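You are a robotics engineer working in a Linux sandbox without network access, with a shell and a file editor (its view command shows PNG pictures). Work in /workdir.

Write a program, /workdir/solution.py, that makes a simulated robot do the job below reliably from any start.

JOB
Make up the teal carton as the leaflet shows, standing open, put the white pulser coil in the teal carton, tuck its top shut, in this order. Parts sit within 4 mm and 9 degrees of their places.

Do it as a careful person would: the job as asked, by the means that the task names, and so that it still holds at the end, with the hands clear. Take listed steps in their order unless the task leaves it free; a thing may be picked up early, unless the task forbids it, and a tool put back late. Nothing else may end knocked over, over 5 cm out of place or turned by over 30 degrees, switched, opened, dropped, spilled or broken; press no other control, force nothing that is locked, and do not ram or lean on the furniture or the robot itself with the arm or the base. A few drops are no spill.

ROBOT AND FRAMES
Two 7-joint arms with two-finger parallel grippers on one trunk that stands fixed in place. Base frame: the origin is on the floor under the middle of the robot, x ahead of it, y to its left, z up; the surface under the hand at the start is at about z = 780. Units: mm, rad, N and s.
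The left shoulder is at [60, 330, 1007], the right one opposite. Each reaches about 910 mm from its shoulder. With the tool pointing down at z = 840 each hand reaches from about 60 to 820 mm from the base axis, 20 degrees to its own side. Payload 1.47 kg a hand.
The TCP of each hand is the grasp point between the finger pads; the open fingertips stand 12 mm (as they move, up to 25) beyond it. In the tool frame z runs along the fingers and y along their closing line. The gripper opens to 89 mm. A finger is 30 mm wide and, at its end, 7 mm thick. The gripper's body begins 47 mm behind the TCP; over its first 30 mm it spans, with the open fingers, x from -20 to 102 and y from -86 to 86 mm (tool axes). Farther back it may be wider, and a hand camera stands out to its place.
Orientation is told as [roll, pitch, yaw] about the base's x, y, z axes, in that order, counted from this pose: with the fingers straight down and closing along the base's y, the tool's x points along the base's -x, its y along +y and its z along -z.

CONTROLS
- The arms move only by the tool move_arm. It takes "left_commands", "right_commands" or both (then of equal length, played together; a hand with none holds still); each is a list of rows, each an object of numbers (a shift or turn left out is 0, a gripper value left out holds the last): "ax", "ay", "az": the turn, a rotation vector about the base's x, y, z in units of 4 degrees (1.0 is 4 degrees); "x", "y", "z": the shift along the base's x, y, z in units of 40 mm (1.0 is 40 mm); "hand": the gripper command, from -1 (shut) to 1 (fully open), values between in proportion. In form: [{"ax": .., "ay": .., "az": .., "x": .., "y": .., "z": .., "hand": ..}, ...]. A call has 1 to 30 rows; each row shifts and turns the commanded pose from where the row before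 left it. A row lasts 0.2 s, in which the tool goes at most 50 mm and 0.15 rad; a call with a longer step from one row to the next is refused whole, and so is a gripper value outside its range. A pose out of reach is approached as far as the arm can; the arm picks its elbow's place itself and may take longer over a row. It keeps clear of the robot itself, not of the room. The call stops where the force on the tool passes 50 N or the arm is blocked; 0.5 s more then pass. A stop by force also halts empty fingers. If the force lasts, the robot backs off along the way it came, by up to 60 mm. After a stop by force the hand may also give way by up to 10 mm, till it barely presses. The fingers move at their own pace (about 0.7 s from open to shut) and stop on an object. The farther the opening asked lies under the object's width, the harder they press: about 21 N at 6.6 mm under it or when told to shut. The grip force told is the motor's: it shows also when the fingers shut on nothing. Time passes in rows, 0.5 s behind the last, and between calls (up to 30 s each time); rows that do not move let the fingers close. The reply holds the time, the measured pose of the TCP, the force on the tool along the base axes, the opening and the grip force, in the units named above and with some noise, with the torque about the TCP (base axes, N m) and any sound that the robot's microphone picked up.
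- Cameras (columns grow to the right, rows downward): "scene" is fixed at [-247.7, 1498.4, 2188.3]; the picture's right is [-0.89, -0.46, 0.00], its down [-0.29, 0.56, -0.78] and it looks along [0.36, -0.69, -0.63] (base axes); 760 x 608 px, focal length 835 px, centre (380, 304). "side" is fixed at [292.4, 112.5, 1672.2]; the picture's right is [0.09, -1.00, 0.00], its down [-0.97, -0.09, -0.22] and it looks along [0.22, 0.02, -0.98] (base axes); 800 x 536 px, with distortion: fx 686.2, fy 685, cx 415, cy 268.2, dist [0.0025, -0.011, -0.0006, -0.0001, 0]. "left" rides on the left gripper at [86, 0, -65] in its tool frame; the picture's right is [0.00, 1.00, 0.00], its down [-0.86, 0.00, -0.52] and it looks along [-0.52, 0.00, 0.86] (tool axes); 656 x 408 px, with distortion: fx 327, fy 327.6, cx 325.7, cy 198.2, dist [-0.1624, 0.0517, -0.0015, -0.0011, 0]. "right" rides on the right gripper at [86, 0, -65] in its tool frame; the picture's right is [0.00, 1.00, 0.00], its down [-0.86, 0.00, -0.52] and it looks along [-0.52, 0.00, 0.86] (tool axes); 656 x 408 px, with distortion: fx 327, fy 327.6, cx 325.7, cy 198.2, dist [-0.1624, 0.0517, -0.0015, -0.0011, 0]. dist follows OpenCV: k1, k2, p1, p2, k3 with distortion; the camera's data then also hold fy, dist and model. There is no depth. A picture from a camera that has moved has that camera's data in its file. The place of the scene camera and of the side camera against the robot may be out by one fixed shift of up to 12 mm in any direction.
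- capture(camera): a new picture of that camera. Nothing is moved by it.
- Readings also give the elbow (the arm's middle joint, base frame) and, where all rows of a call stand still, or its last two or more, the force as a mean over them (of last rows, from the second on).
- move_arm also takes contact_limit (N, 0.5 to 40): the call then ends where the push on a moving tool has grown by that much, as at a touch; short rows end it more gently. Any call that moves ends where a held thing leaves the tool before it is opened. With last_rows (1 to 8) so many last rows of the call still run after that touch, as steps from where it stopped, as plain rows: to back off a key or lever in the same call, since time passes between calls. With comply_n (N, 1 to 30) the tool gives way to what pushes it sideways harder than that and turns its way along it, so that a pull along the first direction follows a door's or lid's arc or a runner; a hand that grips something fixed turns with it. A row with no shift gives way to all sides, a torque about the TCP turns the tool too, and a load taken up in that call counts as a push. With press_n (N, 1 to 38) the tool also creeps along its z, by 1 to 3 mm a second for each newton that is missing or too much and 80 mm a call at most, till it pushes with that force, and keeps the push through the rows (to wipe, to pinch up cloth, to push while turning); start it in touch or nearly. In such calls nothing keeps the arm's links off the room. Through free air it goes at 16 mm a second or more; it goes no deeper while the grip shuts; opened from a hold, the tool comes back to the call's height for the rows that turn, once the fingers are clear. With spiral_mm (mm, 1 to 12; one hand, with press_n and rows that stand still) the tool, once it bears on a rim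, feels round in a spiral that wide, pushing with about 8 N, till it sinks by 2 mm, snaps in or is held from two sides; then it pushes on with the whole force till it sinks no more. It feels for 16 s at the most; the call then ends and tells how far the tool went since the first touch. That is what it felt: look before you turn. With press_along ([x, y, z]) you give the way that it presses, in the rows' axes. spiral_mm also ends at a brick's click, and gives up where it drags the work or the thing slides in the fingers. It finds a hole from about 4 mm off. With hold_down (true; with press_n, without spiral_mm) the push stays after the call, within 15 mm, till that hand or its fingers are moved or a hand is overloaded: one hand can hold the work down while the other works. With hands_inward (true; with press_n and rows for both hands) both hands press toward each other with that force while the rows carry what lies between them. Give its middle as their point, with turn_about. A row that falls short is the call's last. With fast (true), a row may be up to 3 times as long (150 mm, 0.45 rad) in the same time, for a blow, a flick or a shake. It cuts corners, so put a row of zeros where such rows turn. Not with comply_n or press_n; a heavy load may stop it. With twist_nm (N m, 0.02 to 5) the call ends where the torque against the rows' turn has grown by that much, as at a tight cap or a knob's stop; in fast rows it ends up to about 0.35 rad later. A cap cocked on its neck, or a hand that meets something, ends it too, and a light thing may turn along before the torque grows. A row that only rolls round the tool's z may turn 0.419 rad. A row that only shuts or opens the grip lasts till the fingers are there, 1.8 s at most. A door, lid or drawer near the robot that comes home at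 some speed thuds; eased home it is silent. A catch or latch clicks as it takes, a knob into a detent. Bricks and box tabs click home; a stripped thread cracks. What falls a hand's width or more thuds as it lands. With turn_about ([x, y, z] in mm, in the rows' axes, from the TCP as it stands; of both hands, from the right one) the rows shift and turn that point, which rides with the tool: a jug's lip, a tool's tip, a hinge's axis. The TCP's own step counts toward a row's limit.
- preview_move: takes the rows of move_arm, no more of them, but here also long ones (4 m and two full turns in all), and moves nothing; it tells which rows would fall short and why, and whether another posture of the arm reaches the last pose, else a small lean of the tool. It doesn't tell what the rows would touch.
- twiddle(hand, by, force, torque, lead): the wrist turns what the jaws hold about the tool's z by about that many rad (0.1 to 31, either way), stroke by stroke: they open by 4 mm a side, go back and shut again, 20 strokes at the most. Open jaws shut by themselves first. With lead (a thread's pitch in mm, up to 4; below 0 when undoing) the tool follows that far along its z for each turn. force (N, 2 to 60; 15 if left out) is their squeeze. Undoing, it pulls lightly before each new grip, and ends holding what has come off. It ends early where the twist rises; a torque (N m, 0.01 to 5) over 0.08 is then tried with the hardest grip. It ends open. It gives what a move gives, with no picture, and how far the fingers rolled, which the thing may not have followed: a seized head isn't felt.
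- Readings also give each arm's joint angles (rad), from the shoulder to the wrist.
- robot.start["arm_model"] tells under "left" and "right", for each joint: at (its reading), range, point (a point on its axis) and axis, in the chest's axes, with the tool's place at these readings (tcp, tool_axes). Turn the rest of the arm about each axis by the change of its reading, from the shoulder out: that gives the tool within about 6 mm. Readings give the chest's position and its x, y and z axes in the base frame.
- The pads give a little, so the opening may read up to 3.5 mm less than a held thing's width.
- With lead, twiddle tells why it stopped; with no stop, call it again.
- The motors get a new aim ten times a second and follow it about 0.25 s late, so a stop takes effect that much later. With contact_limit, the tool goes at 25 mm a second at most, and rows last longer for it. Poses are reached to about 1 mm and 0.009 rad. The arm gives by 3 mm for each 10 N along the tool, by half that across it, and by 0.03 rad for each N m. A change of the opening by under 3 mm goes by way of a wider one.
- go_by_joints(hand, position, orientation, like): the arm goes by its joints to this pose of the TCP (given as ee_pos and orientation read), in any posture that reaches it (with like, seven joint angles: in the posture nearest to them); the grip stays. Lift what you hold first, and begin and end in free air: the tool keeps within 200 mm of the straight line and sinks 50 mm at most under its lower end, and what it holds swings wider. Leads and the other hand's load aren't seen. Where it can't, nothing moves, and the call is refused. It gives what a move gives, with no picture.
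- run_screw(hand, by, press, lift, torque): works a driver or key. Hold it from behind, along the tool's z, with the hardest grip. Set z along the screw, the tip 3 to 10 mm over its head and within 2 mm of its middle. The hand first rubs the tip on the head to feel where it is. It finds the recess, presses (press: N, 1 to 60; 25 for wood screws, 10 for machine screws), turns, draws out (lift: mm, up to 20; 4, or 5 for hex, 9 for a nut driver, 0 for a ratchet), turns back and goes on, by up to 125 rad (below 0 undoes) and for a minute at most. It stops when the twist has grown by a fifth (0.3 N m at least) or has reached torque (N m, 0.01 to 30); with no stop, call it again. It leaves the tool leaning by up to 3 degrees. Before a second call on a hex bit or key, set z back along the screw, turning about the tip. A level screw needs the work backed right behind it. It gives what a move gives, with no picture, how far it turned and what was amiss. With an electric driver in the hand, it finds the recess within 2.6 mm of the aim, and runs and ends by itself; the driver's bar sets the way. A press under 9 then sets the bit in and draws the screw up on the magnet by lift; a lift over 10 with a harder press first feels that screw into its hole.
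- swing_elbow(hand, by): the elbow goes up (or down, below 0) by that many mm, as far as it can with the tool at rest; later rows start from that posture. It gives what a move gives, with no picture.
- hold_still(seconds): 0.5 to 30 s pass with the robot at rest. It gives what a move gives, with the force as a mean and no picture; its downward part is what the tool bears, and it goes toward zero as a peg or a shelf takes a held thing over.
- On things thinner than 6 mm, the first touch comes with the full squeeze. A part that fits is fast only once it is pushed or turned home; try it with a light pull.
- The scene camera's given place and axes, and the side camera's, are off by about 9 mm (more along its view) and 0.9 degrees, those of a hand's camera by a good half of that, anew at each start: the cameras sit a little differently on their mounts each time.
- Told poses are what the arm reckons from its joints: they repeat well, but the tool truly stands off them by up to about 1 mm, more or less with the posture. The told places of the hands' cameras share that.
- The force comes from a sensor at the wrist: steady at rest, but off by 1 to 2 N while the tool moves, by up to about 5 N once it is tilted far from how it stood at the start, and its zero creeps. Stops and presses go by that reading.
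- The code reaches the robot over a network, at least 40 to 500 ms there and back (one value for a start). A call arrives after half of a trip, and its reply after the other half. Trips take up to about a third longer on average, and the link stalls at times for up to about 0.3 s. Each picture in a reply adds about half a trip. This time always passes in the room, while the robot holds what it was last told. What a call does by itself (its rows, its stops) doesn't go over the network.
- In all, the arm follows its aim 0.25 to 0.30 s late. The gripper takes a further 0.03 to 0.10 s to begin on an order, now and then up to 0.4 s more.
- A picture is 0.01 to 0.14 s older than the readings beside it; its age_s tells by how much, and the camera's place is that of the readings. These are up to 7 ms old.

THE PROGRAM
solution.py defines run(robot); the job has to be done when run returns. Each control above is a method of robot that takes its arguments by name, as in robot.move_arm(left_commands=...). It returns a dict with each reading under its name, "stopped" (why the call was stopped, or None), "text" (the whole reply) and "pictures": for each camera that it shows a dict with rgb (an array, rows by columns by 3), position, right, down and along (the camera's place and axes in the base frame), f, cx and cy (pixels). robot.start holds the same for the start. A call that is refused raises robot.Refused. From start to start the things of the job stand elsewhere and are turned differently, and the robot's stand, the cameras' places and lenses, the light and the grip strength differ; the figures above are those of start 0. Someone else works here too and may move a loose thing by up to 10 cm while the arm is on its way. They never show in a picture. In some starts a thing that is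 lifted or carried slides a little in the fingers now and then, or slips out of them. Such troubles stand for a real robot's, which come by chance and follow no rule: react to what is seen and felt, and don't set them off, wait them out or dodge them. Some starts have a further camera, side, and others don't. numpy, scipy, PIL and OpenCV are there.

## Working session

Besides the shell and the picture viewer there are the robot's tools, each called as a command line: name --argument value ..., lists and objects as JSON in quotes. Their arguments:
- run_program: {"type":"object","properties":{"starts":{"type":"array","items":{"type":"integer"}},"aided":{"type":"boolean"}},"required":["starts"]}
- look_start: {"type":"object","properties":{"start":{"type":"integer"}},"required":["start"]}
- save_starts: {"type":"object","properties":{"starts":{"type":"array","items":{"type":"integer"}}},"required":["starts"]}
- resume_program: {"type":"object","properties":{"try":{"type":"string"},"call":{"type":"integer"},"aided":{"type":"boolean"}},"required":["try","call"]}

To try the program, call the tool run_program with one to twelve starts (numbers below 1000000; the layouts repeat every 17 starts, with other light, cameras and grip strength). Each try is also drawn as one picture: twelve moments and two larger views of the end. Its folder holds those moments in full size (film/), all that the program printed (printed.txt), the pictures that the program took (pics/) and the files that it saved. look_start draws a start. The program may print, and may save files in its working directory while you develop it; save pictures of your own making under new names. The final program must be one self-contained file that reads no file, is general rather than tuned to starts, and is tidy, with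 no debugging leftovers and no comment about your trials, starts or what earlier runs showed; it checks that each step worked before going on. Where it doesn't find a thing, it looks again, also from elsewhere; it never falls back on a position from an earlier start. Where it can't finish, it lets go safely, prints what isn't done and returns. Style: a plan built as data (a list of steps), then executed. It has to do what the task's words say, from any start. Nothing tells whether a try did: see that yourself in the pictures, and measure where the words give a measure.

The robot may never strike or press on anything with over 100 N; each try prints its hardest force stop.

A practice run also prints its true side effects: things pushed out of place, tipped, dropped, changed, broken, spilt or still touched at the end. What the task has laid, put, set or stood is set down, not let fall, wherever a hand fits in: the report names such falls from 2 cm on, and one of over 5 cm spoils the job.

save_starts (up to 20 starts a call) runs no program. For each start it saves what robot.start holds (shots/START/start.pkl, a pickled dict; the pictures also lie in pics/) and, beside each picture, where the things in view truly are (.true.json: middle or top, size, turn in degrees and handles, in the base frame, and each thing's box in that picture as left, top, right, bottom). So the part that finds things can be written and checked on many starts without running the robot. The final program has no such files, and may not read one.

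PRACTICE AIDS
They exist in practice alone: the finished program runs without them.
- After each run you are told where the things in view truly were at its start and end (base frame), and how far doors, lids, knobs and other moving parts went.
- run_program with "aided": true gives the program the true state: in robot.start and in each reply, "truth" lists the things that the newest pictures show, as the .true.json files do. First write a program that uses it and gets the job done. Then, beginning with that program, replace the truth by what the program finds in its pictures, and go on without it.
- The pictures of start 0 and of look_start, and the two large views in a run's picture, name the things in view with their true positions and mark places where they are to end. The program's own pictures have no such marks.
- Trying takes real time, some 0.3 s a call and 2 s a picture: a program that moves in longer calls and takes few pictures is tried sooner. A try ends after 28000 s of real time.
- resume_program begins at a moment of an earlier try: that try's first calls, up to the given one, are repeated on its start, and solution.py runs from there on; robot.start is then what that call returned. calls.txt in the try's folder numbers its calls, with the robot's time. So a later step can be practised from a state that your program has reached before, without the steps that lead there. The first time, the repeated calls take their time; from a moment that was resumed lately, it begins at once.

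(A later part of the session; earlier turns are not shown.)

```bash
cd /workdir && ls && wc -l src/*.py && cat src/a_geom.py src/b_arm.py
```

```text
crop.py
dv.py
e1.py
ed.py
exp.py
kin.py
lay.py
lib.py
mk.py
mk.sh
mont.py
mounts.pkl
pics
pv.py
reach.py
rp.sh
runs
s1.py
s2.py
s3.py
shots
solution.py
src
src_054
start0
t1.py
t10.py
t11.py
t12.py
t2.py
t3.py
t4.py
t5.py
t6.py
t7.py
t8.py
t9.py
v
vt.py
x_job.py
  124 src/a_geom.py
  131 src/b_arm.py
  365 src/c_see.py
  526 src/d_job.py
   52 src/e_plan.py
   83 src/z_dev.py
 1281 total
"""Make up a reverse tuck end carton, put the pulser coil in and tuck the top shut.

The left hand opens the flat blank and holds the carton, the right hand works its flaps.

Carton frame: origin in the middle, x toward the front (the panel with the bottom lid),
y toward the top, z toward the side that the left hand comes from.
End frame: origin in the middle of an opening, z out of it, x from the lid's hinge toward
the side where the tuck goes in, y away from the left hand.
Units: mm, degrees and N.
"""
import re
from collections import Counter, namedtuple
from dataclasses import dataclass, replace
from itertools import chain, islice, product

import cv2
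import numpy as np
from scipy.spatial.transform import Rotation

TABLE = 780.0            # height of the table
SIDE = 44.0              # the carton is a cube
HALF = SIDE / 2
LID, TUCK, FLAP = 43.0, 13.3, 21.4
CARD = 0.3               # half the thickness of the card
REST = 16.5              # the blank lies this high on its rest
COIL_WIDE = 24.0         # width of the coil's white block
PIN, PIN_TOP = 9.7, 19.0  # its copper pins: how far from the middle, how high
OPEN = 88.8              # widest opening of a gripper
BEVEL = 1.2              # of the fingertips' corners
MOUNT_DOUBT = (3, 3, 8, 0.4, 0.4, 0.4)   # how far a hand camera may sit off its told place
X, Y, Z = np.eye(3)


class Setback(Exception):
    """A step did not work; the plan goes on at the step named, or tries this one again."""

    def __init__(self, what, back_to=None):
        super().__init__(what)
        self.back_to = back_to


# ---------------------------------------------------------------- geometry

def unit(v):
    v = np.asarray(v, float)
    return v / np.linalg.norm(v)


def rot(axis, degrees):
    return cv2.Rodrigues(unit(axis) * np.radians(degrees))[0]


def rotvec(R):
    return Rotation.from_matrix(R).as_rotvec()


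def pose(R=np.eye(3), p=(0, 0, 0)):
    T = np.eye(4)
    T[:3, :3], T[:3, 3] = R, p
    return T


def frame(z, x):
    z = unit(z)
    x = unit(x - z * (x @ z))
    return np.column_stack([x, np.cross(z, x), z])


def inv(T):
    return pose(T[:3, :3].T, -T[:3, :3].T @ T[:3, 3])


def apply(T, points):
    return np.asarray(points, float) @ T[:3, :3].T + T[:3, 3]


def shift(T, by):
    return pose(T[:3, :3], T[:3, 3] + by)


def nudge(change):
    """The motion given by a shift and a rotation vector in degrees."""
    return pose(cv2.Rodrigues(np.radians(change[3:6]))[0], change[:3])


def about(point, axis, degrees):
    """The motion that turns things about a line."""
    R = rot(axis, degrees)
    return pose(R, point - R @ point)


def heading(v):
    return np.degrees(np.arctan2(v[1], v[0]))


def wrap(angle, period=360.0):
    return (angle + period / 2) % period - period / 2


def down(yaw):
    """Fingers straight down, the camera on the side that yaw points to."""
    return frame(-Z, rot(Z, yaw) @ X)


def level(K):
    """The frame on the table under a lying carton, with y toward its top."""
    return pose(rot(Z, heading(K[:3, 1]) - 90), [*K[:2, 3], TABLE])


def finger_length(gap):
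    """How far the fingertips stand beyond the TCP; the fingers swing on parallel links."""
    return np.sqrt(55.0 ** 2 - (gap / 2 - 9) ** 2) - 30.04


def tips(F, R, point, gap, finger=0):
    """Waypoint with the fingertips at a point of the frame F: their middle (finger 0), or the
    inner edge of the finger on the tool's +y (1) or -y (-1) side."""
    tcp = np.asarray(point, float) - R[:, 2] * finger_length(gap) - R[:, 1] * finger * gap / 2
    return F @ pose(R, tcp), gap


BASE = pose()
ENDS = {"bottom": pose(frame(-Y, -X), -HALF * Y), "top": pose(frame(Y, X), HALF * Y)}
FOLDS = {"top": slice(7, 9), "bottom": slice(9, 11)}   # their places among a carton's changes


# ---------------------------------------------------------------- the arms

class Link:
    """The robot and its newest readings."""

    def __init__(self, robot):
        self.robot = robot
        self.reading = robot.start

    def call(self, control, **arguments):
        try:
            self.reading = getattr(self.robot, control)(**arguments)
        except self.robot.Refused as refusal:
            raise Setback(f"{control} was refused: {refusal}") from refusal
        return self.reading["stopped"]

    def wait(self, seconds):
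        self.call("hold_still", seconds=seconds)


class Arm:
    """One arm. Waypoints are poses of the TCP, or pairs of a pose and an opening."""
    SHORT = "it fell short"

    def __init__(self, link, side):
        self.link, self.side = link, side
        self.aim = self.pose
        self.opening = self.gap
        self.mount = np.zeros(6)       # how the camera sits off its told place
        self.load = 0                  # width of the thing held

    def read(self, name):
        return self.link.reading[f"{self.side}_{name}"]

    @property
    def pose(self):
        turn = Rotation.from_euler("xyz", self.read("orientation")).as_matrix()
        return pose(turn @ down(180), self.read("ee_pos"))

    @property
    def gap(self):
        return self.read("finger_gap")

    @property
    def force(self):
        return np.array(self.read("contact_force"))

    def look(self, *waypoints):
        """A picture from the end of these waypoints, or from as near to it as the arm reaches."""
        stopped = self.attempt(*waypoints)
        if stopped not in (None, self.SHORT):
            raise Setback(f"the {self.side} arm stopped: {stopped}")
        if waypoints:
            self.aim = self.pose
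        return View(self.link.robot.capture(camera=self.side)["pictures"][self.side], self.mount)

    def rows(self, waypoints, step, turn):
        """Rows of move_arm along the waypoints, each with the pose and opening it ends at."""
        rows, T, gap = [], self.aim, self.opening
        for waypoint in waypoints:
            goal, goal_gap = waypoint if isinstance(waypoint, tuple) else (waypoint, gap)
            way, spin = goal[:3, 3] - T[:3, 3], rotvec(goal[:3, :3] @ T[:3, :3].T)
            n = int(np.ceil(max(np.linalg.norm(way) / step, np.linalg.norm(spin) / turn, 1)))
            values = np.r_[way / 40, np.degrees(spin) / 4] / n
            for part in np.arange(1, n + 1) / n:
                row = dict(zip(("x", "y", "z", "ax", "ay", "az"), values.tolist()))
                opening = gap + (goal_gap - gap) * part
                if goal_gap != gap:
                    row["hand"] = self.command(opening)
                there = pose(cv2.Rodrigues(spin * part)[0] @ T[:3, :3], T[:3, 3] + way * part)
                rows.append((row, there, opening))
            T, gap = goal, goal_gap
        return rows

    @staticmethod
    def command(gap):
        return float(np.clip(gap / 44.5 - 1, -1, 1))

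    def attempt(self, *waypoints, step=40, turn=0.13, **options):
        """Go along the waypoints; returns why the arm stopped short, or None."""
        rows = self.rows(waypoints, step, turn)
        while rows:
            batch = rows[:30]
            stopped = self.send([row for row, _, _ in batch], **options)
            if not stopped:
                _, self.aim, self.opening = batch[-1]
                rows = rows[30:]
                if np.linalg.norm((self.pose - self.aim)[:3, 3]) < 6:
                    continue
                stopped = self.SHORT
            self.aim = self.pose
            row = re.search(r"row (\d+)", stopped)
            if "held thing left" not in stopped or not row:
                return stopped
            # Flaps that slip off the fingers cause this stop too; a real loss shows in the opening.
            if self.load and self.gap < self.load - 3:
                return stopped
            rest = rows[min(int(row.group(1)), len(rows)) - 1:]
            rows = self.rows([(T, gap) for _, T, gap in rest], step, turn)
        return None

    def send(self, rows, **options):
        return self.link.call("move_arm", **{f"{self.side}_commands": rows}, **options)

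    def move(self, *waypoints, **options):
        stopped = self.attempt(*waypoints, **options)
        if stopped:
            raise Setback(f"the {self.side} arm stopped: {stopped}")

    def hover(self, *waypoints, **options):
        """Move to a place in free air, and count what follows from where the tool truly is."""
        self.move(*waypoints, **options)
        self.aim = self.pose

    def back_off(self, distance, **options):
        self.hover(shift(self.aim, -self.aim[:3, 2] * distance), **options)

    def grip(self, gap):
        self.send([{"hand": self.command(gap)}])
        self.opening = gap

    def swing(self, T, posture):
        """Go to a pose high in free air by the joints, in about the posture given."""
        angles = Rotation.from_matrix(T[:3, :3] @ down(180).T).as_euler("xyz")
        stopped = self.link.call("go_by_joints", hand=self.side, position=T[:3, 3].tolist(),
                                 orientation=angles.tolist(), like=list(posture))
        self.aim = self.pose
        if stopped:
            raise Setback(f"the {self.side} arm stopped: {stopped}")
```

```bash
cd /workdir && cat src/c_see.py
```

```text
# ---------------------------------------------------------------- pictures

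class View:
    """A hand camera's picture, freed of distortion and colour cast, with the camera's place."""

    def __init__(self, picture, mount):
        self.mount = mount             # shared by all views of one camera
        axes = np.column_stack([picture[name] for name in ("right", "down", "along")])
        self.told = pose(Rotation.from_matrix(axes).as_matrix(), picture["position"])
        lens = np.array([[picture["f"], 0, picture["cx"]],
                         [0, picture.get("fy", picture["f"]), picture["cy"]], [0, 0, 1]])
        raw = np.asarray(picture["rgb"], np.float32)
        pale = raw[(raw.min(2) > np.maximum(0.6 * raw.max(2), 60)) & (raw.max(2) < 250)]
        if len(pale) > 1000:
            raw = raw / np.median(pale / pale.mean(1, keepdims=True), 0)
        border = 40
        self.lens = lens + np.outer((border, border, 0), Z)
        self.size = (raw.shape[1] + 2 * border, raw.shape[0] + 2 * border)
        maps = cv2.initUndistortRectifyMap(lens, np.array(picture.get("dist", [0.0] * 5), float),
                                           None, self.lens, self.size, cv2.CV_32FC1)
        self.rgb = cv2.remap(raw, *maps, cv2.INTER_LINEAR, borderMode=cv2.BORDER_REPLICATE)
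        self.valid = cv2.remap(np.ones(raw.shape[:2], np.float32), *maps, cv2.INTER_NEAREST)
        self.blue = cv2.GaussianBlur(self.rgb[..., 2] - self.rgb[..., 0], (0, 0), 0.8)
        self.tint = self.blue / (cv2.GaussianBlur(self.rgb.max(2), (0, 0), 0.8) + 25)
        self.ink = np.clip((self.tint - 0.1) / 0.2, 0, 1) * self.valid

    @property
    def camera(self):
        return self.told @ nudge(self.mount)

    def project(self, points):
        rays = apply(inv(self.camera), points) @ self.lens.T
        return rays[..., :2] / np.maximum(rays[..., 2:], 1)

    def on_level(self, pixel, height):
        """The point at that height which a pixel shows."""
        ray = self.camera[:3, :3] @ np.linalg.solve(self.lens, np.r_[pixel, 1])
        return self.camera[:3, 3] + ray * (height - self.camera[2, 3]) / min(ray[2], -1e-3)

    def flatten(self, image, F, reach, scale):
        """The image as seen square on the plane z = 0 of the frame F, scale pixels to the mm."""
        steps = np.arange(-round(reach * scale), round(reach * scale) + 1) / scale
        x, y = np.meshgrid(steps, steps)
        return sample(image, self.project(apply(F, np.dstack([x, y, 0 * x]))))


def disc(radius):
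    return cv2.getStructuringElement(cv2.MORPH_ELLIPSE, (2 * radius + 1, 2 * radius + 1))


def sample(image, pixels):
    grid = np.float32(pixels).reshape(len(pixels), -1, 2)
    return cv2.remap(image, grid, None, cv2.INTER_LINEAR).reshape(pixels.shape[:-1] + image.shape[2:])


def finger_miss(views, T, gap):
    """How much longer than they are the fingers look, with the TCP at T in the last view."""
    misses = []
    for side in (-1, 1):
        tip = inv(views[-1].told) @ T @ pose(frame(X, Y), (15, side * (gap / 2 + 4), finger_length(gap) - BEVEL))
        shade = sum(view.flatten(np.log(view.rgb.mean(2) + 15), view.told @ tip, 5, 6)[:, 21:40].mean(1)
                    for view in views)
        misses.append(np.argmax(shade[6:] - shade[:-6]) / 6 - 4.5)
    return np.mean(misses)


# ---------------------------------------------------------------- the carton in pictures

@dataclass(frozen=True)
class Carton:
    """Where the carton is and how it is folded; an end is the angles of lid, tuck and dust flaps."""
    K: np.ndarray
    corner: float = 90
    top: tuple = (0, 0, 0)
    bottom: tuple = (0, 0, 0)

    def changed(self, by):
        """The carton shifted (3 values), turned (3), sheared (1), with top and bottom folded (2 each)."""
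        return Carton(self.K @ nudge(by), self.corner + by[6],
                      tuple(self.top + np.r_[by[7:9], 0]), tuple(self.bottom + np.r_[by[9:11], 0]))

    def panels(self):
        """Corners of all panels, anticlockwise from outside, and which of them are printed."""
        corners, printed = [], []

        def add(F, outline, ink):
            corners.append(apply(F, [(x, y, CARD) for x, y in outline]))
            printed.append(ink)

        def strip(start, end, root, tip):
            return [(root[0], start), (root[1], start), (tip[1], end), (tip[0], end)]

        slant = rot(Y, self.corner) @ Z
        front = pose(frame(X, -Z), HALF * slant)
        side = pose(frame(np.cross(slant, Y), slant), HALF * Z)
        half_turn, upside_down, full = pose(rot(Y, 180)), pose(rot(Z, 180)), (-HALF, HALF)
        back, label = half_turn @ front, half_turn @ side
        add(front, strip(-HALF, HALF, full, full), True)
        add(back, strip(-HALF, HALF, full, full), True)
        add(side, strip(-21.4, 21.4, full, full), True)
        for quarter, (end, width) in enumerate(2 * ((21.4, HALF), (HALF, 21.4))):
            add(label @ pose(rot(Z, 90 * quarter)), strip(16.8, end, (-16.8, 16.8), (-width, width)), True)
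        add(label, strip(-16.8, 16.8, (-16.8, 16.8), (-16.8, 16.8)), False)
        for wall, turn, (lid, tuck, flap) in ((back, BASE, self.top), (front, upside_down, self.bottom)):
            F = wall @ turn @ pose(rot(X, -lid), (0, 22.5, 0))
            root, tip = (8.9, 15.7) if wall is back else (HALF, HALF)
            add(F, strip(0, LID, (-HALF, root), (-HALF, tip)), True)
            add(F, strip(0, LID, (root, HALF), (tip, HALF)), False)
            add(F @ pose(rot(X, -tuck), (0, LID, 0)), strip(0, TUCK, (-20.8, 20.8), (-19, 19)), True)
            for root in (side, label):
                F = root @ turn @ pose(rot(X, -flap), (0, 21.6, 0))
                add(F, strip(0, FLAP, (-21, 21), (-18, 18)), False)
        return apply(self.K, corners), np.array(printed)


class Outline:
    """Points along the border of the print, as far as one view shows it."""

    def __init__(self, view, carton):
        self.view = view
        corners, printed = carton.panels()
        pixels = view.project(corners)
        depth = np.linalg.norm(corners.mean(1) - view.camera[:3, 3], axis=1)
        along = np.roll(pixels, -1, 1) - pixels
        inked = printed & ((pixels[..., 0] * along[..., 1] - pixels[..., 1] * along[..., 0]).sum(1) < 0)
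        owner = np.zeros(view.size[::-1], np.float32)
        for i in np.argsort(-depth):
            cv2.fillConvexPoly(owner, np.int32(pixels[i].clip(-4e3, 4e3) * 16),
                               float(i + 1 if inked[i] else 0), shift=4)
        lengths = np.linalg.norm(np.roll(corners, -1, 1) - corners, axis=2)
        spots = np.array([(i, j, t) for i in range(len(corners)) for j in range(4)
                          for t in np.arange(3.5, lengths[i, j] - 3, 2) / lengths[i, j]])
        self.panel, self.edge, self.part = spots[:, 0].astype(int), spots[:, 1].astype(int), spots[:, 2:]
        way = along[self.panel, self.edge]
        self.normal = way[:, ::-1] * (-1, 1) / (np.linalg.norm(way, axis=1, keepdims=True) + 1e-9)
        probes = self.across(self.pixels(corners), np.array([-1.2, 2.0, 4.0]))
        owners = sample(owner, probes.round())
        keep = (owners[:, 0] == self.panel + 1) & (owners[:, 1:].max(1) == 0)
        keep &= sample(view.valid, probes).min(1) > 0.99
        for name in ("panel", "edge", "part", "normal"):
            setattr(self, name, getattr(self, name)[keep])

    def points(self, corners):
        start, end = corners[self.panel, self.edge], corners[self.panel, (self.edge + 1) % 4]
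        return start + (end - start) * self.part

    def pixels(self, corners):
        return self.view.project(self.points(corners))

    def across(self, pixels, steps):
        return pixels[..., None, :] + self.normal[:, None] * steps[:, None]

    def contrast(self, pixels, width):
        """How much more ink lies just inside these places than just outside, from -1 to 1."""
        inside, outside = (sample(self.view.ink, pixels + self.normal * way) for way in (-width, width))
        return (inside - outside).mean(-1)

    def seek(self, corners, reach):
        """Where the print ends, searched that many pixels across the border; and whether it does."""
        pixels = self.pixels(corners)
        steps = np.arange(-reach - 2, reach + 2.1, 0.5)
        probes = self.across(pixels, steps)
        blue, tint = sample(self.view.blue, probes), sample(self.view.tint, probes)
        red = sample(self.view.rgb[..., 0], probes)
        fall = blue[:, :-4] - blue[:, 4:]
        fall += np.minimum(0.5 * abs(red[:, :-4] - red[:, 4:]), 2 * np.maximum(fall, 0))
        rows = np.arange(len(pixels))
        best = 2 + np.argmax(fall[:, 2:-2] * (1 - 0.5 * (steps[4:-4] / reach) ** 2), 1)
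        before, peak, after = (fall[rows, best + k] for k in (-2, 0, 2))
        offset = steps[best + 2] + 0.5 * (after - before) / np.maximum(2 * peak - before - after, 1e-3)
        found = (peak >= np.maximum(before, after)) & (peak > 4)
        found &= tint[rows, best - 2] - tint[rows, np.minimum(best + 6, len(steps) - 1)] > 0.08
        return pixels + self.normal * (offset * found)[:, None], found


def fit(views, carton, doubt, calibrate=None, reach=16):
    """Bring the carton's model onto the pictures. doubt tells how far each value of
    Carton.changed may be off; calibrate is a camera's mount that is to be solved as well.
    Returns the carton and the share of its border that the pictures confirm."""
    doubt = np.r_[doubt, np.zeros(11 - len(doubt)), MOUNT_DOUBT if calibrate is not None else []]
    free = np.flatnonzero(doubt)
    values = np.r_[np.zeros(11), calibrate if calibrate is not None else []]

    def model(trial):
        if calibrate is not None:
            calibrate[:] = trial[11:]
        return carton.changed(trial)

    def misses(trial):
        corners = model(trial).panels()[0]
        return np.concatenate([((o.pixels(corners) - aim) * o.normal).sum(1)
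                               for o, (aim, _) in zip(outlines, targets)])

    for reach in np.geomspace(reach, 2, 10).round():
        outlines = [o for o in (Outline(view, model(values)) for view in views) if len(o.panel)]
        if not outlines:
            return carton, 0.0
        corners = model(values).panels()[0]
        targets = [o.seek(corners, reach) for o in outlines]
        found = np.concatenate([ok for _, ok in targets])
        miss = misses(values)
        slopes = np.column_stack([(misses(values + 0.1 * np.eye(len(values))[i]) - miss) / 0.1 for i in free])
        step = np.zeros(len(free))
        for _ in range(5):
            weight = found / (1 + ((miss + slopes @ step) / (reach / 3)) ** 2) / 4
            prior = doubt[free] ** -2.0
            step = -np.linalg.solve(slopes.T * weight @ slopes + np.diag(prior),
                                    slopes.T * weight @ miss + prior * values[free])
        values[free] += step
    return model(values), float(np.mean(found & (abs(miss + slopes @ step) < 1.5)))


def search(view, cartons, reach, step):
    """Slide each of these cartons over the table; returns the score and the carton that match best."""
    steps = np.arange(-reach, reach + 1e-6, step)
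    moves = np.array([(x, y, 0) for x in steps for y in steps])
    best = (0.0, cartons[0])
    for carton in cartons:
        outline = Outline(view, carton)
        if len(outline.panel) < 20:
            continue
        points = outline.points(carton.panels()[0])
        width = step * view.lens[0, 0] / np.linalg.norm(points.mean(0) - view.camera[:3, 3])
        scores = outline.contrast(view.project(points + moves[:, None]), max(width, 2))
        if scores.max() > best[0]:
            best = (scores.max(), replace(carton, K=shift(carton.K, moves[scores.argmax()])))
    return best


def folds(view, carton, end, lids=range(-75, 31, 3), tucks=range(0, 131, 13)):
    """The carton with the lid and tuck of one end at the angles that the picture shows."""
    def evidence(trial):
        outline = Outline(view, trial)
        if not len(outline.panel):
            return 0
        return (outline.contrast(outline.pixels(trial.panels()[0]), 2.5) - 0.35) * len(outline.panel)

    dust = getattr(carton, end)[2]
    best = max((replace(carton, **{end: (lid, tuck, dust)}) for lid, tuck in product(lids, tucks)), key=evidence)
    doubt = np.zeros(11)
    doubt[FOLDS[end]] = 4, 12
    return fit([view], best, doubt, reach=5)[0]


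def cut_edges(view, E):
    """The angles of a half-shut lid and of its tuck, from the way that their bright cut edges run."""
    def ridge(F, along, taper, slack):
        along, aside = np.meshgrid(along, np.arange(-slack, slack + 0.01, 0.1))
        lines = [np.dstack([aside + x, -taper * along ** 2, along]) for x in (-0.8, 0, 0.8)]
        red = sample(view.rgb[..., 0], view.project(apply(F, lines)))
        return (2 * red[1] - red[0] - red[2]).mean(1).max()

    def hinge(angle):
        return E @ pose(rot(Y, angle), (-HALF, HALF, 0.5))

    def crease(angle):
        return hinge(lid) @ pose(rot(Y, angle), (0, -1.2, LID))

    lid = max(np.arange(48, 80, 0.25), key=lambda angle: ridge(hinge(angle), np.arange(28, 41, 0.5), 0, 0))
    return lid, max(np.arange(60, 131, 0.5),
                    key=lambda angle: ridge(crease(angle), np.arange(1.5, 7.5, 0.4), 1 / 128, 1.2))


def patches(view, height):
    """Middles of the strongly coloured patches that are about as large as the carton."""
    vivid = cv2.morphologyEx(np.uint8((view.tint > 0.3) * view.valid), cv2.MORPH_CLOSE, disc(3))
    _, _, stats, middles = cv2.connectedComponentsWithStats(vivid)
    for area, middle in zip(stats[1:, cv2.CC_STAT_AREA], middles[1:]):
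        point = view.on_level(middle, height)
        scale = np.linalg.norm(point - view.camera[:3, 3]) / view.lens[0, 0]
        if 300 < area * scale ** 2 < 20000 and np.linalg.norm(point[:2]) < 900:
            yield point


def lying(place, yaw, corner, floor=TABLE + REST):
    """The carton lying on its front if it is flat, else on its label, opened by that angle."""
    tip = 90 if corner < 15 else 90 - corner
    height = floor + CARD + HALF * np.sin(np.radians(corner))
    return Carton(pose(rot(Z, yaw) @ rot(Y, tip), [*place[:2], height]), corner)


# ---------------------------------------------------------------- the coil in pictures

def spot_coil(view, F, reach, count=1):
    """The best matches of the coil's two copper pins and the stud between them in the plane z = 0
    of the frame F, as pairs of a score and a frame whose x runs through the pins."""
    scale = 1 if reach > 60 else 3
    rgb = cv2.GaussianBlur(view.flatten(view.rgb * view.valid[..., None], F, reach, scale), (0, 0), 0.9 * scale)
    light = rgb.max(2) + 25
    copper = np.maximum(rgb @ np.float32([1, -0.7, -0.3]) / light, -0.03)

    def around(image, offset):
        return [cv2.warpAffine(image, np.c_[np.eye(2), way * scale * offset[:2]], image.shape[::-1],
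                               borderMode=cv2.BORDER_REPLICATE) for way in (1, -1)]

    best, angle = np.full(copper.shape, -1.0), np.zeros(copper.shape)
    for yaw in np.arange(0, 180, 15 if scale == 1 else 3):
        along, aside, _ = rot(Z, yaw).T
        pins = around(copper, PIN * along)
        plain = np.max(around(copper, 7 * aside) + [copper], 0)
        white = np.minimum(*around(light, 7 * aside))
        score = 0.7 * np.minimum(*pins) + 0.15 * sum(pins) - plain
        score *= 1 + 3 * np.clip(1 - light / white, 0, 0.35)
        angle[score > best] = yaw
        best = np.maximum(best, score)
    matches = []
    for _ in range(count):
        row, column = np.unravel_index(best.argmax(), best.shape)
        place = np.r_[(np.array([column, row]) - len(best) // 2) / scale, 0]
        matches.append((best[row, column], F @ pose(rot(Z, angle[row, column]), place)))
        cv2.circle(best, (int(column), int(row)), 30 * scale, -1, -1)
    return matches


# ---------------------------------------------------------------- the table in pictures

class TableMap:
    """How far each place on the table is from its edges and from the tall things on it."""
    F, REACH, SCALE = pose(p=(550, 0, TABLE)), 450, 0.5

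    def __init__(self, views, blank):
        cells = np.mgrid[:2 * round(self.REACH * self.SCALE) + 1, :2 * round(self.REACH * self.SCALE) + 1]
        places = (np.dstack(cells[::-1]) - self.cell(blank)) / self.SCALE
        away = np.linalg.norm(places, axis=2)
        free, tall, slopes = np.zeros(away.shape, bool), np.zeros(away.shape, bool), np.zeros(places.shape)
        for view in views:
            seen = view.flatten(view.valid, self.F, self.REACH, self.SCALE) > 0.99
            rgb = view.flatten(cv2.GaussianBlur(view.rgb, (0, 0), 1), self.F, self.REACH, self.SCALE)
            light = rgb.mean(2) + 15
            hue = (rgb - rgb.mean(2, keepdims=True)) / light[..., None]
            steep = cv2.morphologyEx(np.log(light), cv2.MORPH_GRADIENT, disc(1))
            plain = seen & (steep < 0.09) & (light > 75) & (np.ptp(hue, axis=2) < 0.2)
            plain = cv2.morphologyEx(np.uint8(plain), cv2.MORPH_OPEN, disc(6))
            labels = cv2.connectedComponents(plain)[1]
            votes = np.bincount(labels.ravel(), (plain * light ** 2 * (away < 160)).ravel())
            free |= (labels == votes.argmax()) & (plain > 0)
            redness = (hue[..., 0] - hue[..., 1]) * (seen & (light > 35) & (away > 95))
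            leaflet, box = (cv2.morphologyEx(np.uint8(mask), cv2.MORPH_OPEN, disc(9))
                            for mask in (redness < -0.1, redness > 0.2))
            tall |= ((leaflet > 0) & ~free) | (cv2.dilate(box, disc(12)) > 0)
            slope = np.dstack(np.gradient(np.log(rgb[..., 2] + 15))[::-1]) * seen[..., None]
            slopes += slope / np.maximum(np.linalg.norm(slope, axis=2, keepdims=True), 0.06)
        top = cv2.morphologyEx(np.uint8(free | (away < 40)), cv2.MORPH_CLOSE, disc(25))
        _, yaw, behind_front = max((self.edge(places, slopes, yaw) for yaw in range(-60, 61)), key=lambda e: e[0])
        behind_left = self.edge(places, slopes * (places @ rot(Z, yaw)[:2, 0] < 130)[..., None], yaw - 90)[2]
        self.to_edge = cv2.distanceTransform(top * behind_front * behind_left, cv2.DIST_L2, 5) / self.SCALE
        self.to_tall = cv2.distanceTransform(np.uint8(~tall), cv2.DIST_L2, 5) / self.SCALE

    @staticmethod
    def edge(places, slopes, yaw):
        """The clearest line across that heading where floor gives way to table, short of the blank:
        its strength, the heading, and the cells behind it."""
        way = rot(Z, yaw)[:2, 0]
        ahead = places @ way
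        strength, lines = np.histogram(ahead, np.arange(-330, -40, 2), weights=slopes @ way)
        strength = np.convolve(strength, (1, 2, 1), "same")
        return strength.max(), yaw, ahead > lines[strength.argmax()]

    def cell(self, points):
        return (apply(inv(self.F), points)[..., :2] + self.REACH) * self.SCALE

    def at(self, distances, points):
        return sample(distances, self.cell(np.reshape(points, (-1, 3))))
```

```bash
cd /workdir && sed -n 1,280p src/d_job.py
```

```text
# ---------------------------------------------------------------- the job

def holder_grip(pitch, tip):
    """The left TCP in the carton frame: fingers on front and back, the hand pitched toward the top."""
    return tips(BASE, rot(X, -pitch) @ frame(-Z, Y), tip, SIDE)[0]


def across(lean=0, away=0):
    """The right hand in an end frame, closing across the lid's hinge; it leans toward the
    tuck's side and away from the left hand."""
    return rot(X, -away) @ frame(rot(Y, lean) @ -Z, Y)


def facing(point, distance, yaw, lean=0, aside=0):
    """A hand that points at a place from that far, leaning toward its camera's side and across."""
    R = rot(Z, yaw) @ rot(Y, lean) @ rot(X, aside) @ down(0)
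    return pose(R, point - R @ (25, 0, distance))


ALONG = frame(-Z, -X)                  # the right hand closing along the lid's hinge
CARRY, STEADY = holder_grip(15, (0, -2, -4)), holder_grip(25, (0, -2, 9))
UPRIGHT = pose(frame(Y, -X))           # the carton on its spot, the top lid's hinge away from the robot
INVERTED = pose(rot(X, -90))
CLEAR = pose(rot(X, -3), (0, 4, 0.6))  # keeps the right hand off the left one's camera
ENTRY = 102                            # a tuck bent this far goes in between the wall and the dust flaps
STATION = 170                          # the carton is made up this high over the table
SHOULDER = {"left": np.array([60, 330]), "right": np.array([60, -330])}
PARKING = {"left": (pose(down(0), (380, 380, 1110)), (0.3, 0.15, 0.05, 2.0, 0.0, 1.0, 0.4)),
           "right": (pose(down(0), (400, -300, 1100)), (0.7, 0.2, 0.0, 1.6, 0.0, 1.3, 0.5))}


class Job:
    def __init__(self, robot):
        self.link = Link(robot)
        self.left, self.right = Arm(self.link, "left"), Arm(self.link, "right")
        self.views = [View(robot.start["pictures"][arm.side], arm.mount)
                      for arm in (self.right, self.left) if arm.side in robot.start["pictures"]]
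        self.carton = None             # as last seen
        self.rest = self.table = self.coil = self.spot = self.station = None
        self.grip = CARRY              # the left TCP in the carton frame
        self.E = None                  # the end being worked on
        self.lean = 0                  # of the hand that holds the coil

    def park(self, arm):
        arm.hover(shift(arm.aim, (0, 0, max(1000 - arm.aim[2, 3], 0))))
        arm.swing(*PARKING[arm.side])

    def look_around(self):
        """Pictures of the table from one place after another."""
        self.park(self.right)
        for yaw, place in ((0, (530, -20)), (30, (520, 170)), (-20, (560, -140)), (-70, (520, 30))):
            yield self.right.look(facing(np.r_[place, TABLE], 215, yaw, -22, 15 * (place[1] > 100)))

    # ------------------------------------------------------------ finding things

    def find_blank(self):
        for view in chain(self.views, self.look_around()):
            matches = [search(view, [lying(place, yaw, 6) for yaw in range(0, 360, 10)], 24, 4)
                       for place in patches(view, TABLE + REST)]
            score, blank = max(matches, key=lambda match: match[0], default=(0, None))
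            if score > 0.45:
                self.carton, share = fit([view], blank, (1, 5, 5, 6, 0, 0, 0, 3))
                if share > 0.6:
                    self.park(self.left)
                    return
        raise Setback("the flat carton is not in sight")

    def calibrate(self, arm, poses):
        """Solve the place of a hand's camera, and that of the blank, from several views of it."""
        views = [arm.look(T) for T in poses]
        blank, share = fit(views, self.carton, (0.5, 12, 12, 4, 1, 1, 1, 3), arm.mount, reach=40)
        if share < 0.6:
            arm.mount[:] = 0
            self.views = []
            self.park(arm)
            raise Setback("the flat carton is not where it was", "find the blank")
        arm.mount[:3] -= finger_miss(views, arm.pose, arm.gap) * arm.pose[:3, 2] @ views[-1].told[:3, :3]
        self.carton = fit(views, blank, (2, 2, 2, 1, 1, 1, 1, 3), reach=4)[0]

    def survey(self):
        place, arm = self.carton.K[:3, 3], self.right
        toward = heading(place[:2] - SHOULDER["right"])
        self.park(arm)
        way = rot(Z, toward) @ rot(Y, -30) @ -Z
        poses = [pose(frame(way, rot(Z, toward + yaw) @ X), place - 150 * way) for yaw in (-95, -10, 75)]
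        self.calibrate(arm, poses)
        self.rest = level(self.carton.K)
        self.park(arm)
        views = self.views[:1] + list(islice(self.look_around(), 2))
        self.table = TableMap(views, place)
        self.find_coil(views)
        self.choose_spot()
        self.park(arm)

    def find_coil(self, views=()):
        """Pick out likely places in wide views, and look at each from close by."""
        arm, seen = self.right, []
        rest = apply(self.rest, [(x, 0, PIN_TOP) for x in (-25, 0, 25)])
        for view in chain(views, self.look_around()):
            for score, F in spot_coil(view, pose(p=(550, 0, TABLE + PIN_TOP)), 330, 12):
                place = F[:3, 3]
                if score < 0.06 or self.table.at(self.table.to_edge, place)[0] < 15:
                    continue
                if all(np.linalg.norm(place - other) > 25 for other in chain(seen, rest)):
                    seen.append(place)
                    toward = heading(place[:2] - SHOULDER["right"])
                    score, F = spot_coil(arm.look(facing(place, 135, toward, -18)), pose(p=place), 30)[0]
                    if score > 0.14:
                        self.coil = F
                        return
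        raise Setback("the coil is not in sight")

    def choose_spot(self):
        """The place for the carton that leaves both hands the most room, near the rest, and the
        station: a place in the air near it where the right hand reaches well."""
        def lack(have, need):
            return np.maximum(need - have, 0)

        places = np.array([(x, y, TABLE) for x in range(455, 720, 6) for y in range(-250, 250, 6)])
        rest = apply(self.rest, [(x, y, 0) for x in (-40, 0, 45) for y in (-22, 22)])
        reach = {side: np.linalg.norm(places[:, :2] - SHOULDER[side], axis=1) for side in SHOULDER}
        table, options = self.table, []
        for yaw in (-8, -2, 5, 14, 23):
            R = rot(Z, yaw)
            near = (np.r_[rest, [self.coil[:3, 3]]] - places[:, None]) @ R
            apart = np.linalg.norm(near[..., :2], axis=2)
            lane = np.hypot(lack(55, abs(near[..., 0])), lack(70, abs(near[..., 1] - 90)))
            hemmed = 5 * lack(table.at(table.to_edge, places), 40) + 5 * lack(750, reach["left"])
            for behind, need in ((-100, 66), (-80, 75), (0, 112), (100, 80), (200, 45), (300, 15)):
                hemmed += 2 * lack(table.at(table.to_tall, places + R @ Y * behind), need)
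            cost = hemmed + 5 * lack(645, reach["right"])
            cost += 3 * lack(apart[:, :-1].min(1), 75) + 3 * lack(lane[:, :-1].min(1), 8)
            cost += 2 * lack(apart[:, -1], 95) + 2 * lack(lane[:, -1], 22)
            cost += 1.5 * lack(self.coil_grips(places, R @ X)[1].max(0), 18)
            cost += 0.03 * np.linalg.norm(places - self.rest[:3, 3], axis=1) + 0.1 * abs(yaw - 12)
            spot = places[cost.argmin()]
            aloft = hemmed + 20 * lack(585, reach["right"]) + 0.1 * np.linalg.norm(places - spot, axis=1)
            options.append((cost.min(), pose(R, spot), pose(R, places[aloft.argmin()] + STATION * Z)))
        _, self.spot, self.station = min(options, key=lambda option: option[0])

    # ------------------------------------------------------------ opening the blank

    def sight_blank(self):
        place, yaw = self.carton.K[:3, 3], heading(self.carton.K[:3, 1])
        self.park(self.left)
        self.calibrate(self.left, [facing(place, 115, turn, lean)
                                   for turn, lean in ((yaw - 170, -18), (yaw - 85, -18), (yaw, 12), (yaw, -15))])

    def open_blank(self):
        """Squeeze the blank by its folded edges and bend it past square, so that it stays open."""
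        arm, R = self.left, down(90)

        def near_finger(x, z, lean):
            return tips(W, rot(Y, -lean) @ R, (x, 0, z), OPEN, -1)

        def both(x, z, lean, gap):
            leaning = rot(Y, -lean) @ R
            return tips(W, leaning, np.array([x, 0, z]) + 10.5 * leaning[:, 2], gap)

        W = level(self.carton.K)
        arm.hover(near_finger(-48, 90, 12), near_finger(-48, 40, 12))
        for last in (False, True):
            blank, share = fit([arm.look()], self.carton, (1, 4, 4, 3, 1, 1, 3, 3))
            if share < 0.4 or np.linalg.norm((blank.K - self.carton.K)[:3, 3]) > 4:
                self.views = []
                raise Setback("the flat carton has moved", "find the blank")
            if not last:
                arm.move(near_finger(-48, 8, 12), step=5, contact_limit=3)
        arm.move(near_finger(-40, 8, 12), near_finger(-40, 8, 3.5), near_finger(-40, 10, -2.5), step=5, turn=0.03)
        arm.grip(37)
        arm.attempt(both(26, 58.5, 8, 37), step=30, turn=0.1)
        arm.attempt(both(18.8, 54.6, 22, 37), step=10)
        self.link.wait(1)
        arm.move(both(19, 50, 22, 48), both(17, 46, 20, 58), both(14, 44, 12, 68), both(14, 44, 0, 76),
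                 step=10, turn=0.05)
        self.link.wait(1)
        self.carton = lying(apply(W, (14, 0, 0)), heading(W[:3, 0]), 90)
        arm.hover(shift(arm.aim, 45 * Z))

    def lift_tube(self):
        arm = self.left
        place, yaw = self.carton.K[:3, 3], heading(self.carton.K[:3, 1]) - 90
        views = [arm.look((facing(place, 95, yaw + 90, 10, aside), 76)) for aside in (-28, 0)]
        guesses = [lying(place, yaw + turn, corner) for turn in (-16, -8, 0, 8, 16) for corner in (6, 30, 50, 70, 90, 110)]
        tube = search(views[0], guesses, 30, 3)[1]
        self.carton, share = fit(views, tube, (5, 5, 3, 2, 10, 5, 12, 6, 0, 6))
        if share < 0.5 or abs(self.carton.corner - 90) > 25:
            self.views = []
            raise Setback("the carton has not stayed open", "find the blank")
        T = pose(rot(Z, heading(self.carton.K[:3, 1]) - 90), self.carton.K[:3, 3]) @ CARRY
        arm.move(shift(T, 25 * Z), T, step=15)
        self.take_hold(CARRY)
        arm.move(shift(T, 40 * Z), step=10)
        arm.hover(shift(T, 70 * Z), self.station @ INVERTED @ CARRY)

    # ------------------------------------------------------------ the carton in the left hand

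    def take_hold(self, grip):
        self.left.grip(38)
        self.grip, self.left.load = grip, SIDE - 1
        if not SIDE - 4 < self.left.gap < SIDE + 4:
            raise Setback("the left hand has not got the carton")

    @property
    def held(self):
        """Where the carton should be, going by the left hand."""
        return self.left.pose @ inv(self.grip)

    def inspect(self, end, doubt=(1.5, 3, 3, 3, 1, 1, 4)):
        """Look at the held carton's label side; returns the view, and how far the carton is off its place."""
        arm, K = self.right, self.held
        view = arm.look(tips(K @ ENDS[end], across(away=20), (0, 15, 80), arm.opening))
        self.carton, share = fit([view], replace(self.carton, K=K), doubt)
        self.E = self.carton.K @ ENDS[end]
        if share < 0.4:
            raise Setback("the carton is not seen in the left hand")
        off = inv(K) @ self.carton.K
        return view, off[:3, 3], np.degrees(rotvec(off[:3, :3]))

    def reseat(self, grip, pinch):
        """Take the carton by its sides, and let the left hand grip it anew: that squares it."""
        left, right, end = self.left, self.right, ENDS["bottom"]
        K = self.held
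        seen = apply(inv(K), self.carton.K[:3, 3])
        E = K @ pose(p=seen * (0, 1, 1)) @ end
        right.hover(tips(E, ALONG, (0, 0, 75), 60))
        right.move(tips(E, ALONG, (0, 0, 30), 60), tips(E, ALONG, (0, 0, -8.5), SIDE)[0], step=15)
        right.grip(pinch)
        left.grip(54)
        right.move(tips(left.pose @ inv(grip) @ end, ALONG, (0, 0, -8.5), SIDE)[0], step=3, turn=0.05)
        try:
            self.take_hold(grip)
        finally:
            right.grip(58)
            right.back_off(85, step=20)

    def square(self):
        self.right.hover(tips(self.held @ ENDS["bottom"], across(away=20), (0, 60, 120), 60))
        self.inspect("bottom", (1.5, 5, 5, 6, 1, 1, 10))
        self.reseat(CARRY, 43)
        self.carton = replace(self.carton, corner=90)
        _, off, turn = self.inspect("bottom")
        if abs(self.carton.corner - 90) > 2.5 or abs(off).max() > 4 or abs(turn).max() > 4:
            raise Setback("the carton is not square in the hand")

    def roll(self, way, K):
        left, right = self.left, self.right
        right.hover(shift(right.aim, (0, -120, 40)))
        left.hover(left.aim @ pose(rot(Z, 90 * way)), self.station @ K @ STEADY)

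    def turn_over(self):
        self.reseat(STEADY, 41)
        self.roll(1, UPRIGHT)
        _, off, turn = self.inspect("top")
        if abs(off).max() > 5 or abs(turn).max() > 5:
            self.roll(-1, INVERTED)
            self.inspect("bottom", (1.5, 5, 5, 6, 1, 1, 2))
            raise Setback("the carton has slid in the fingers")

    def stand(self):
        left, right = self.left, self.right
        K = shift(self.spot, (HALF + 1) * Z) @ UPRIGHT
        T = K @ self.grip
        right.hover(shift(right.aim, (0, -90, 20)))
        left.hover(shift(T, 45 * Z))
        left.attempt(shift(T, 6 * Z), step=5, contact_limit=5)
        left.attempt(shift(T, -6 * Z), step=1, contact_limit=3.5)
        if left.pose[2, 3] > T[2, 3] + 10:
            left.hover(shift(T, 100 * Z))
            self.find_coil()
            self.choose_spot()
            self.park(right)
            raise Setback("something is in the way of the carton")
        self.carton = replace(self.carton, K=K)
        self.let_go()
        self.sight_standing()
        left.hover(shift(left.aim, self.spot[:3, :3] @ (0, 110, 110)))
```

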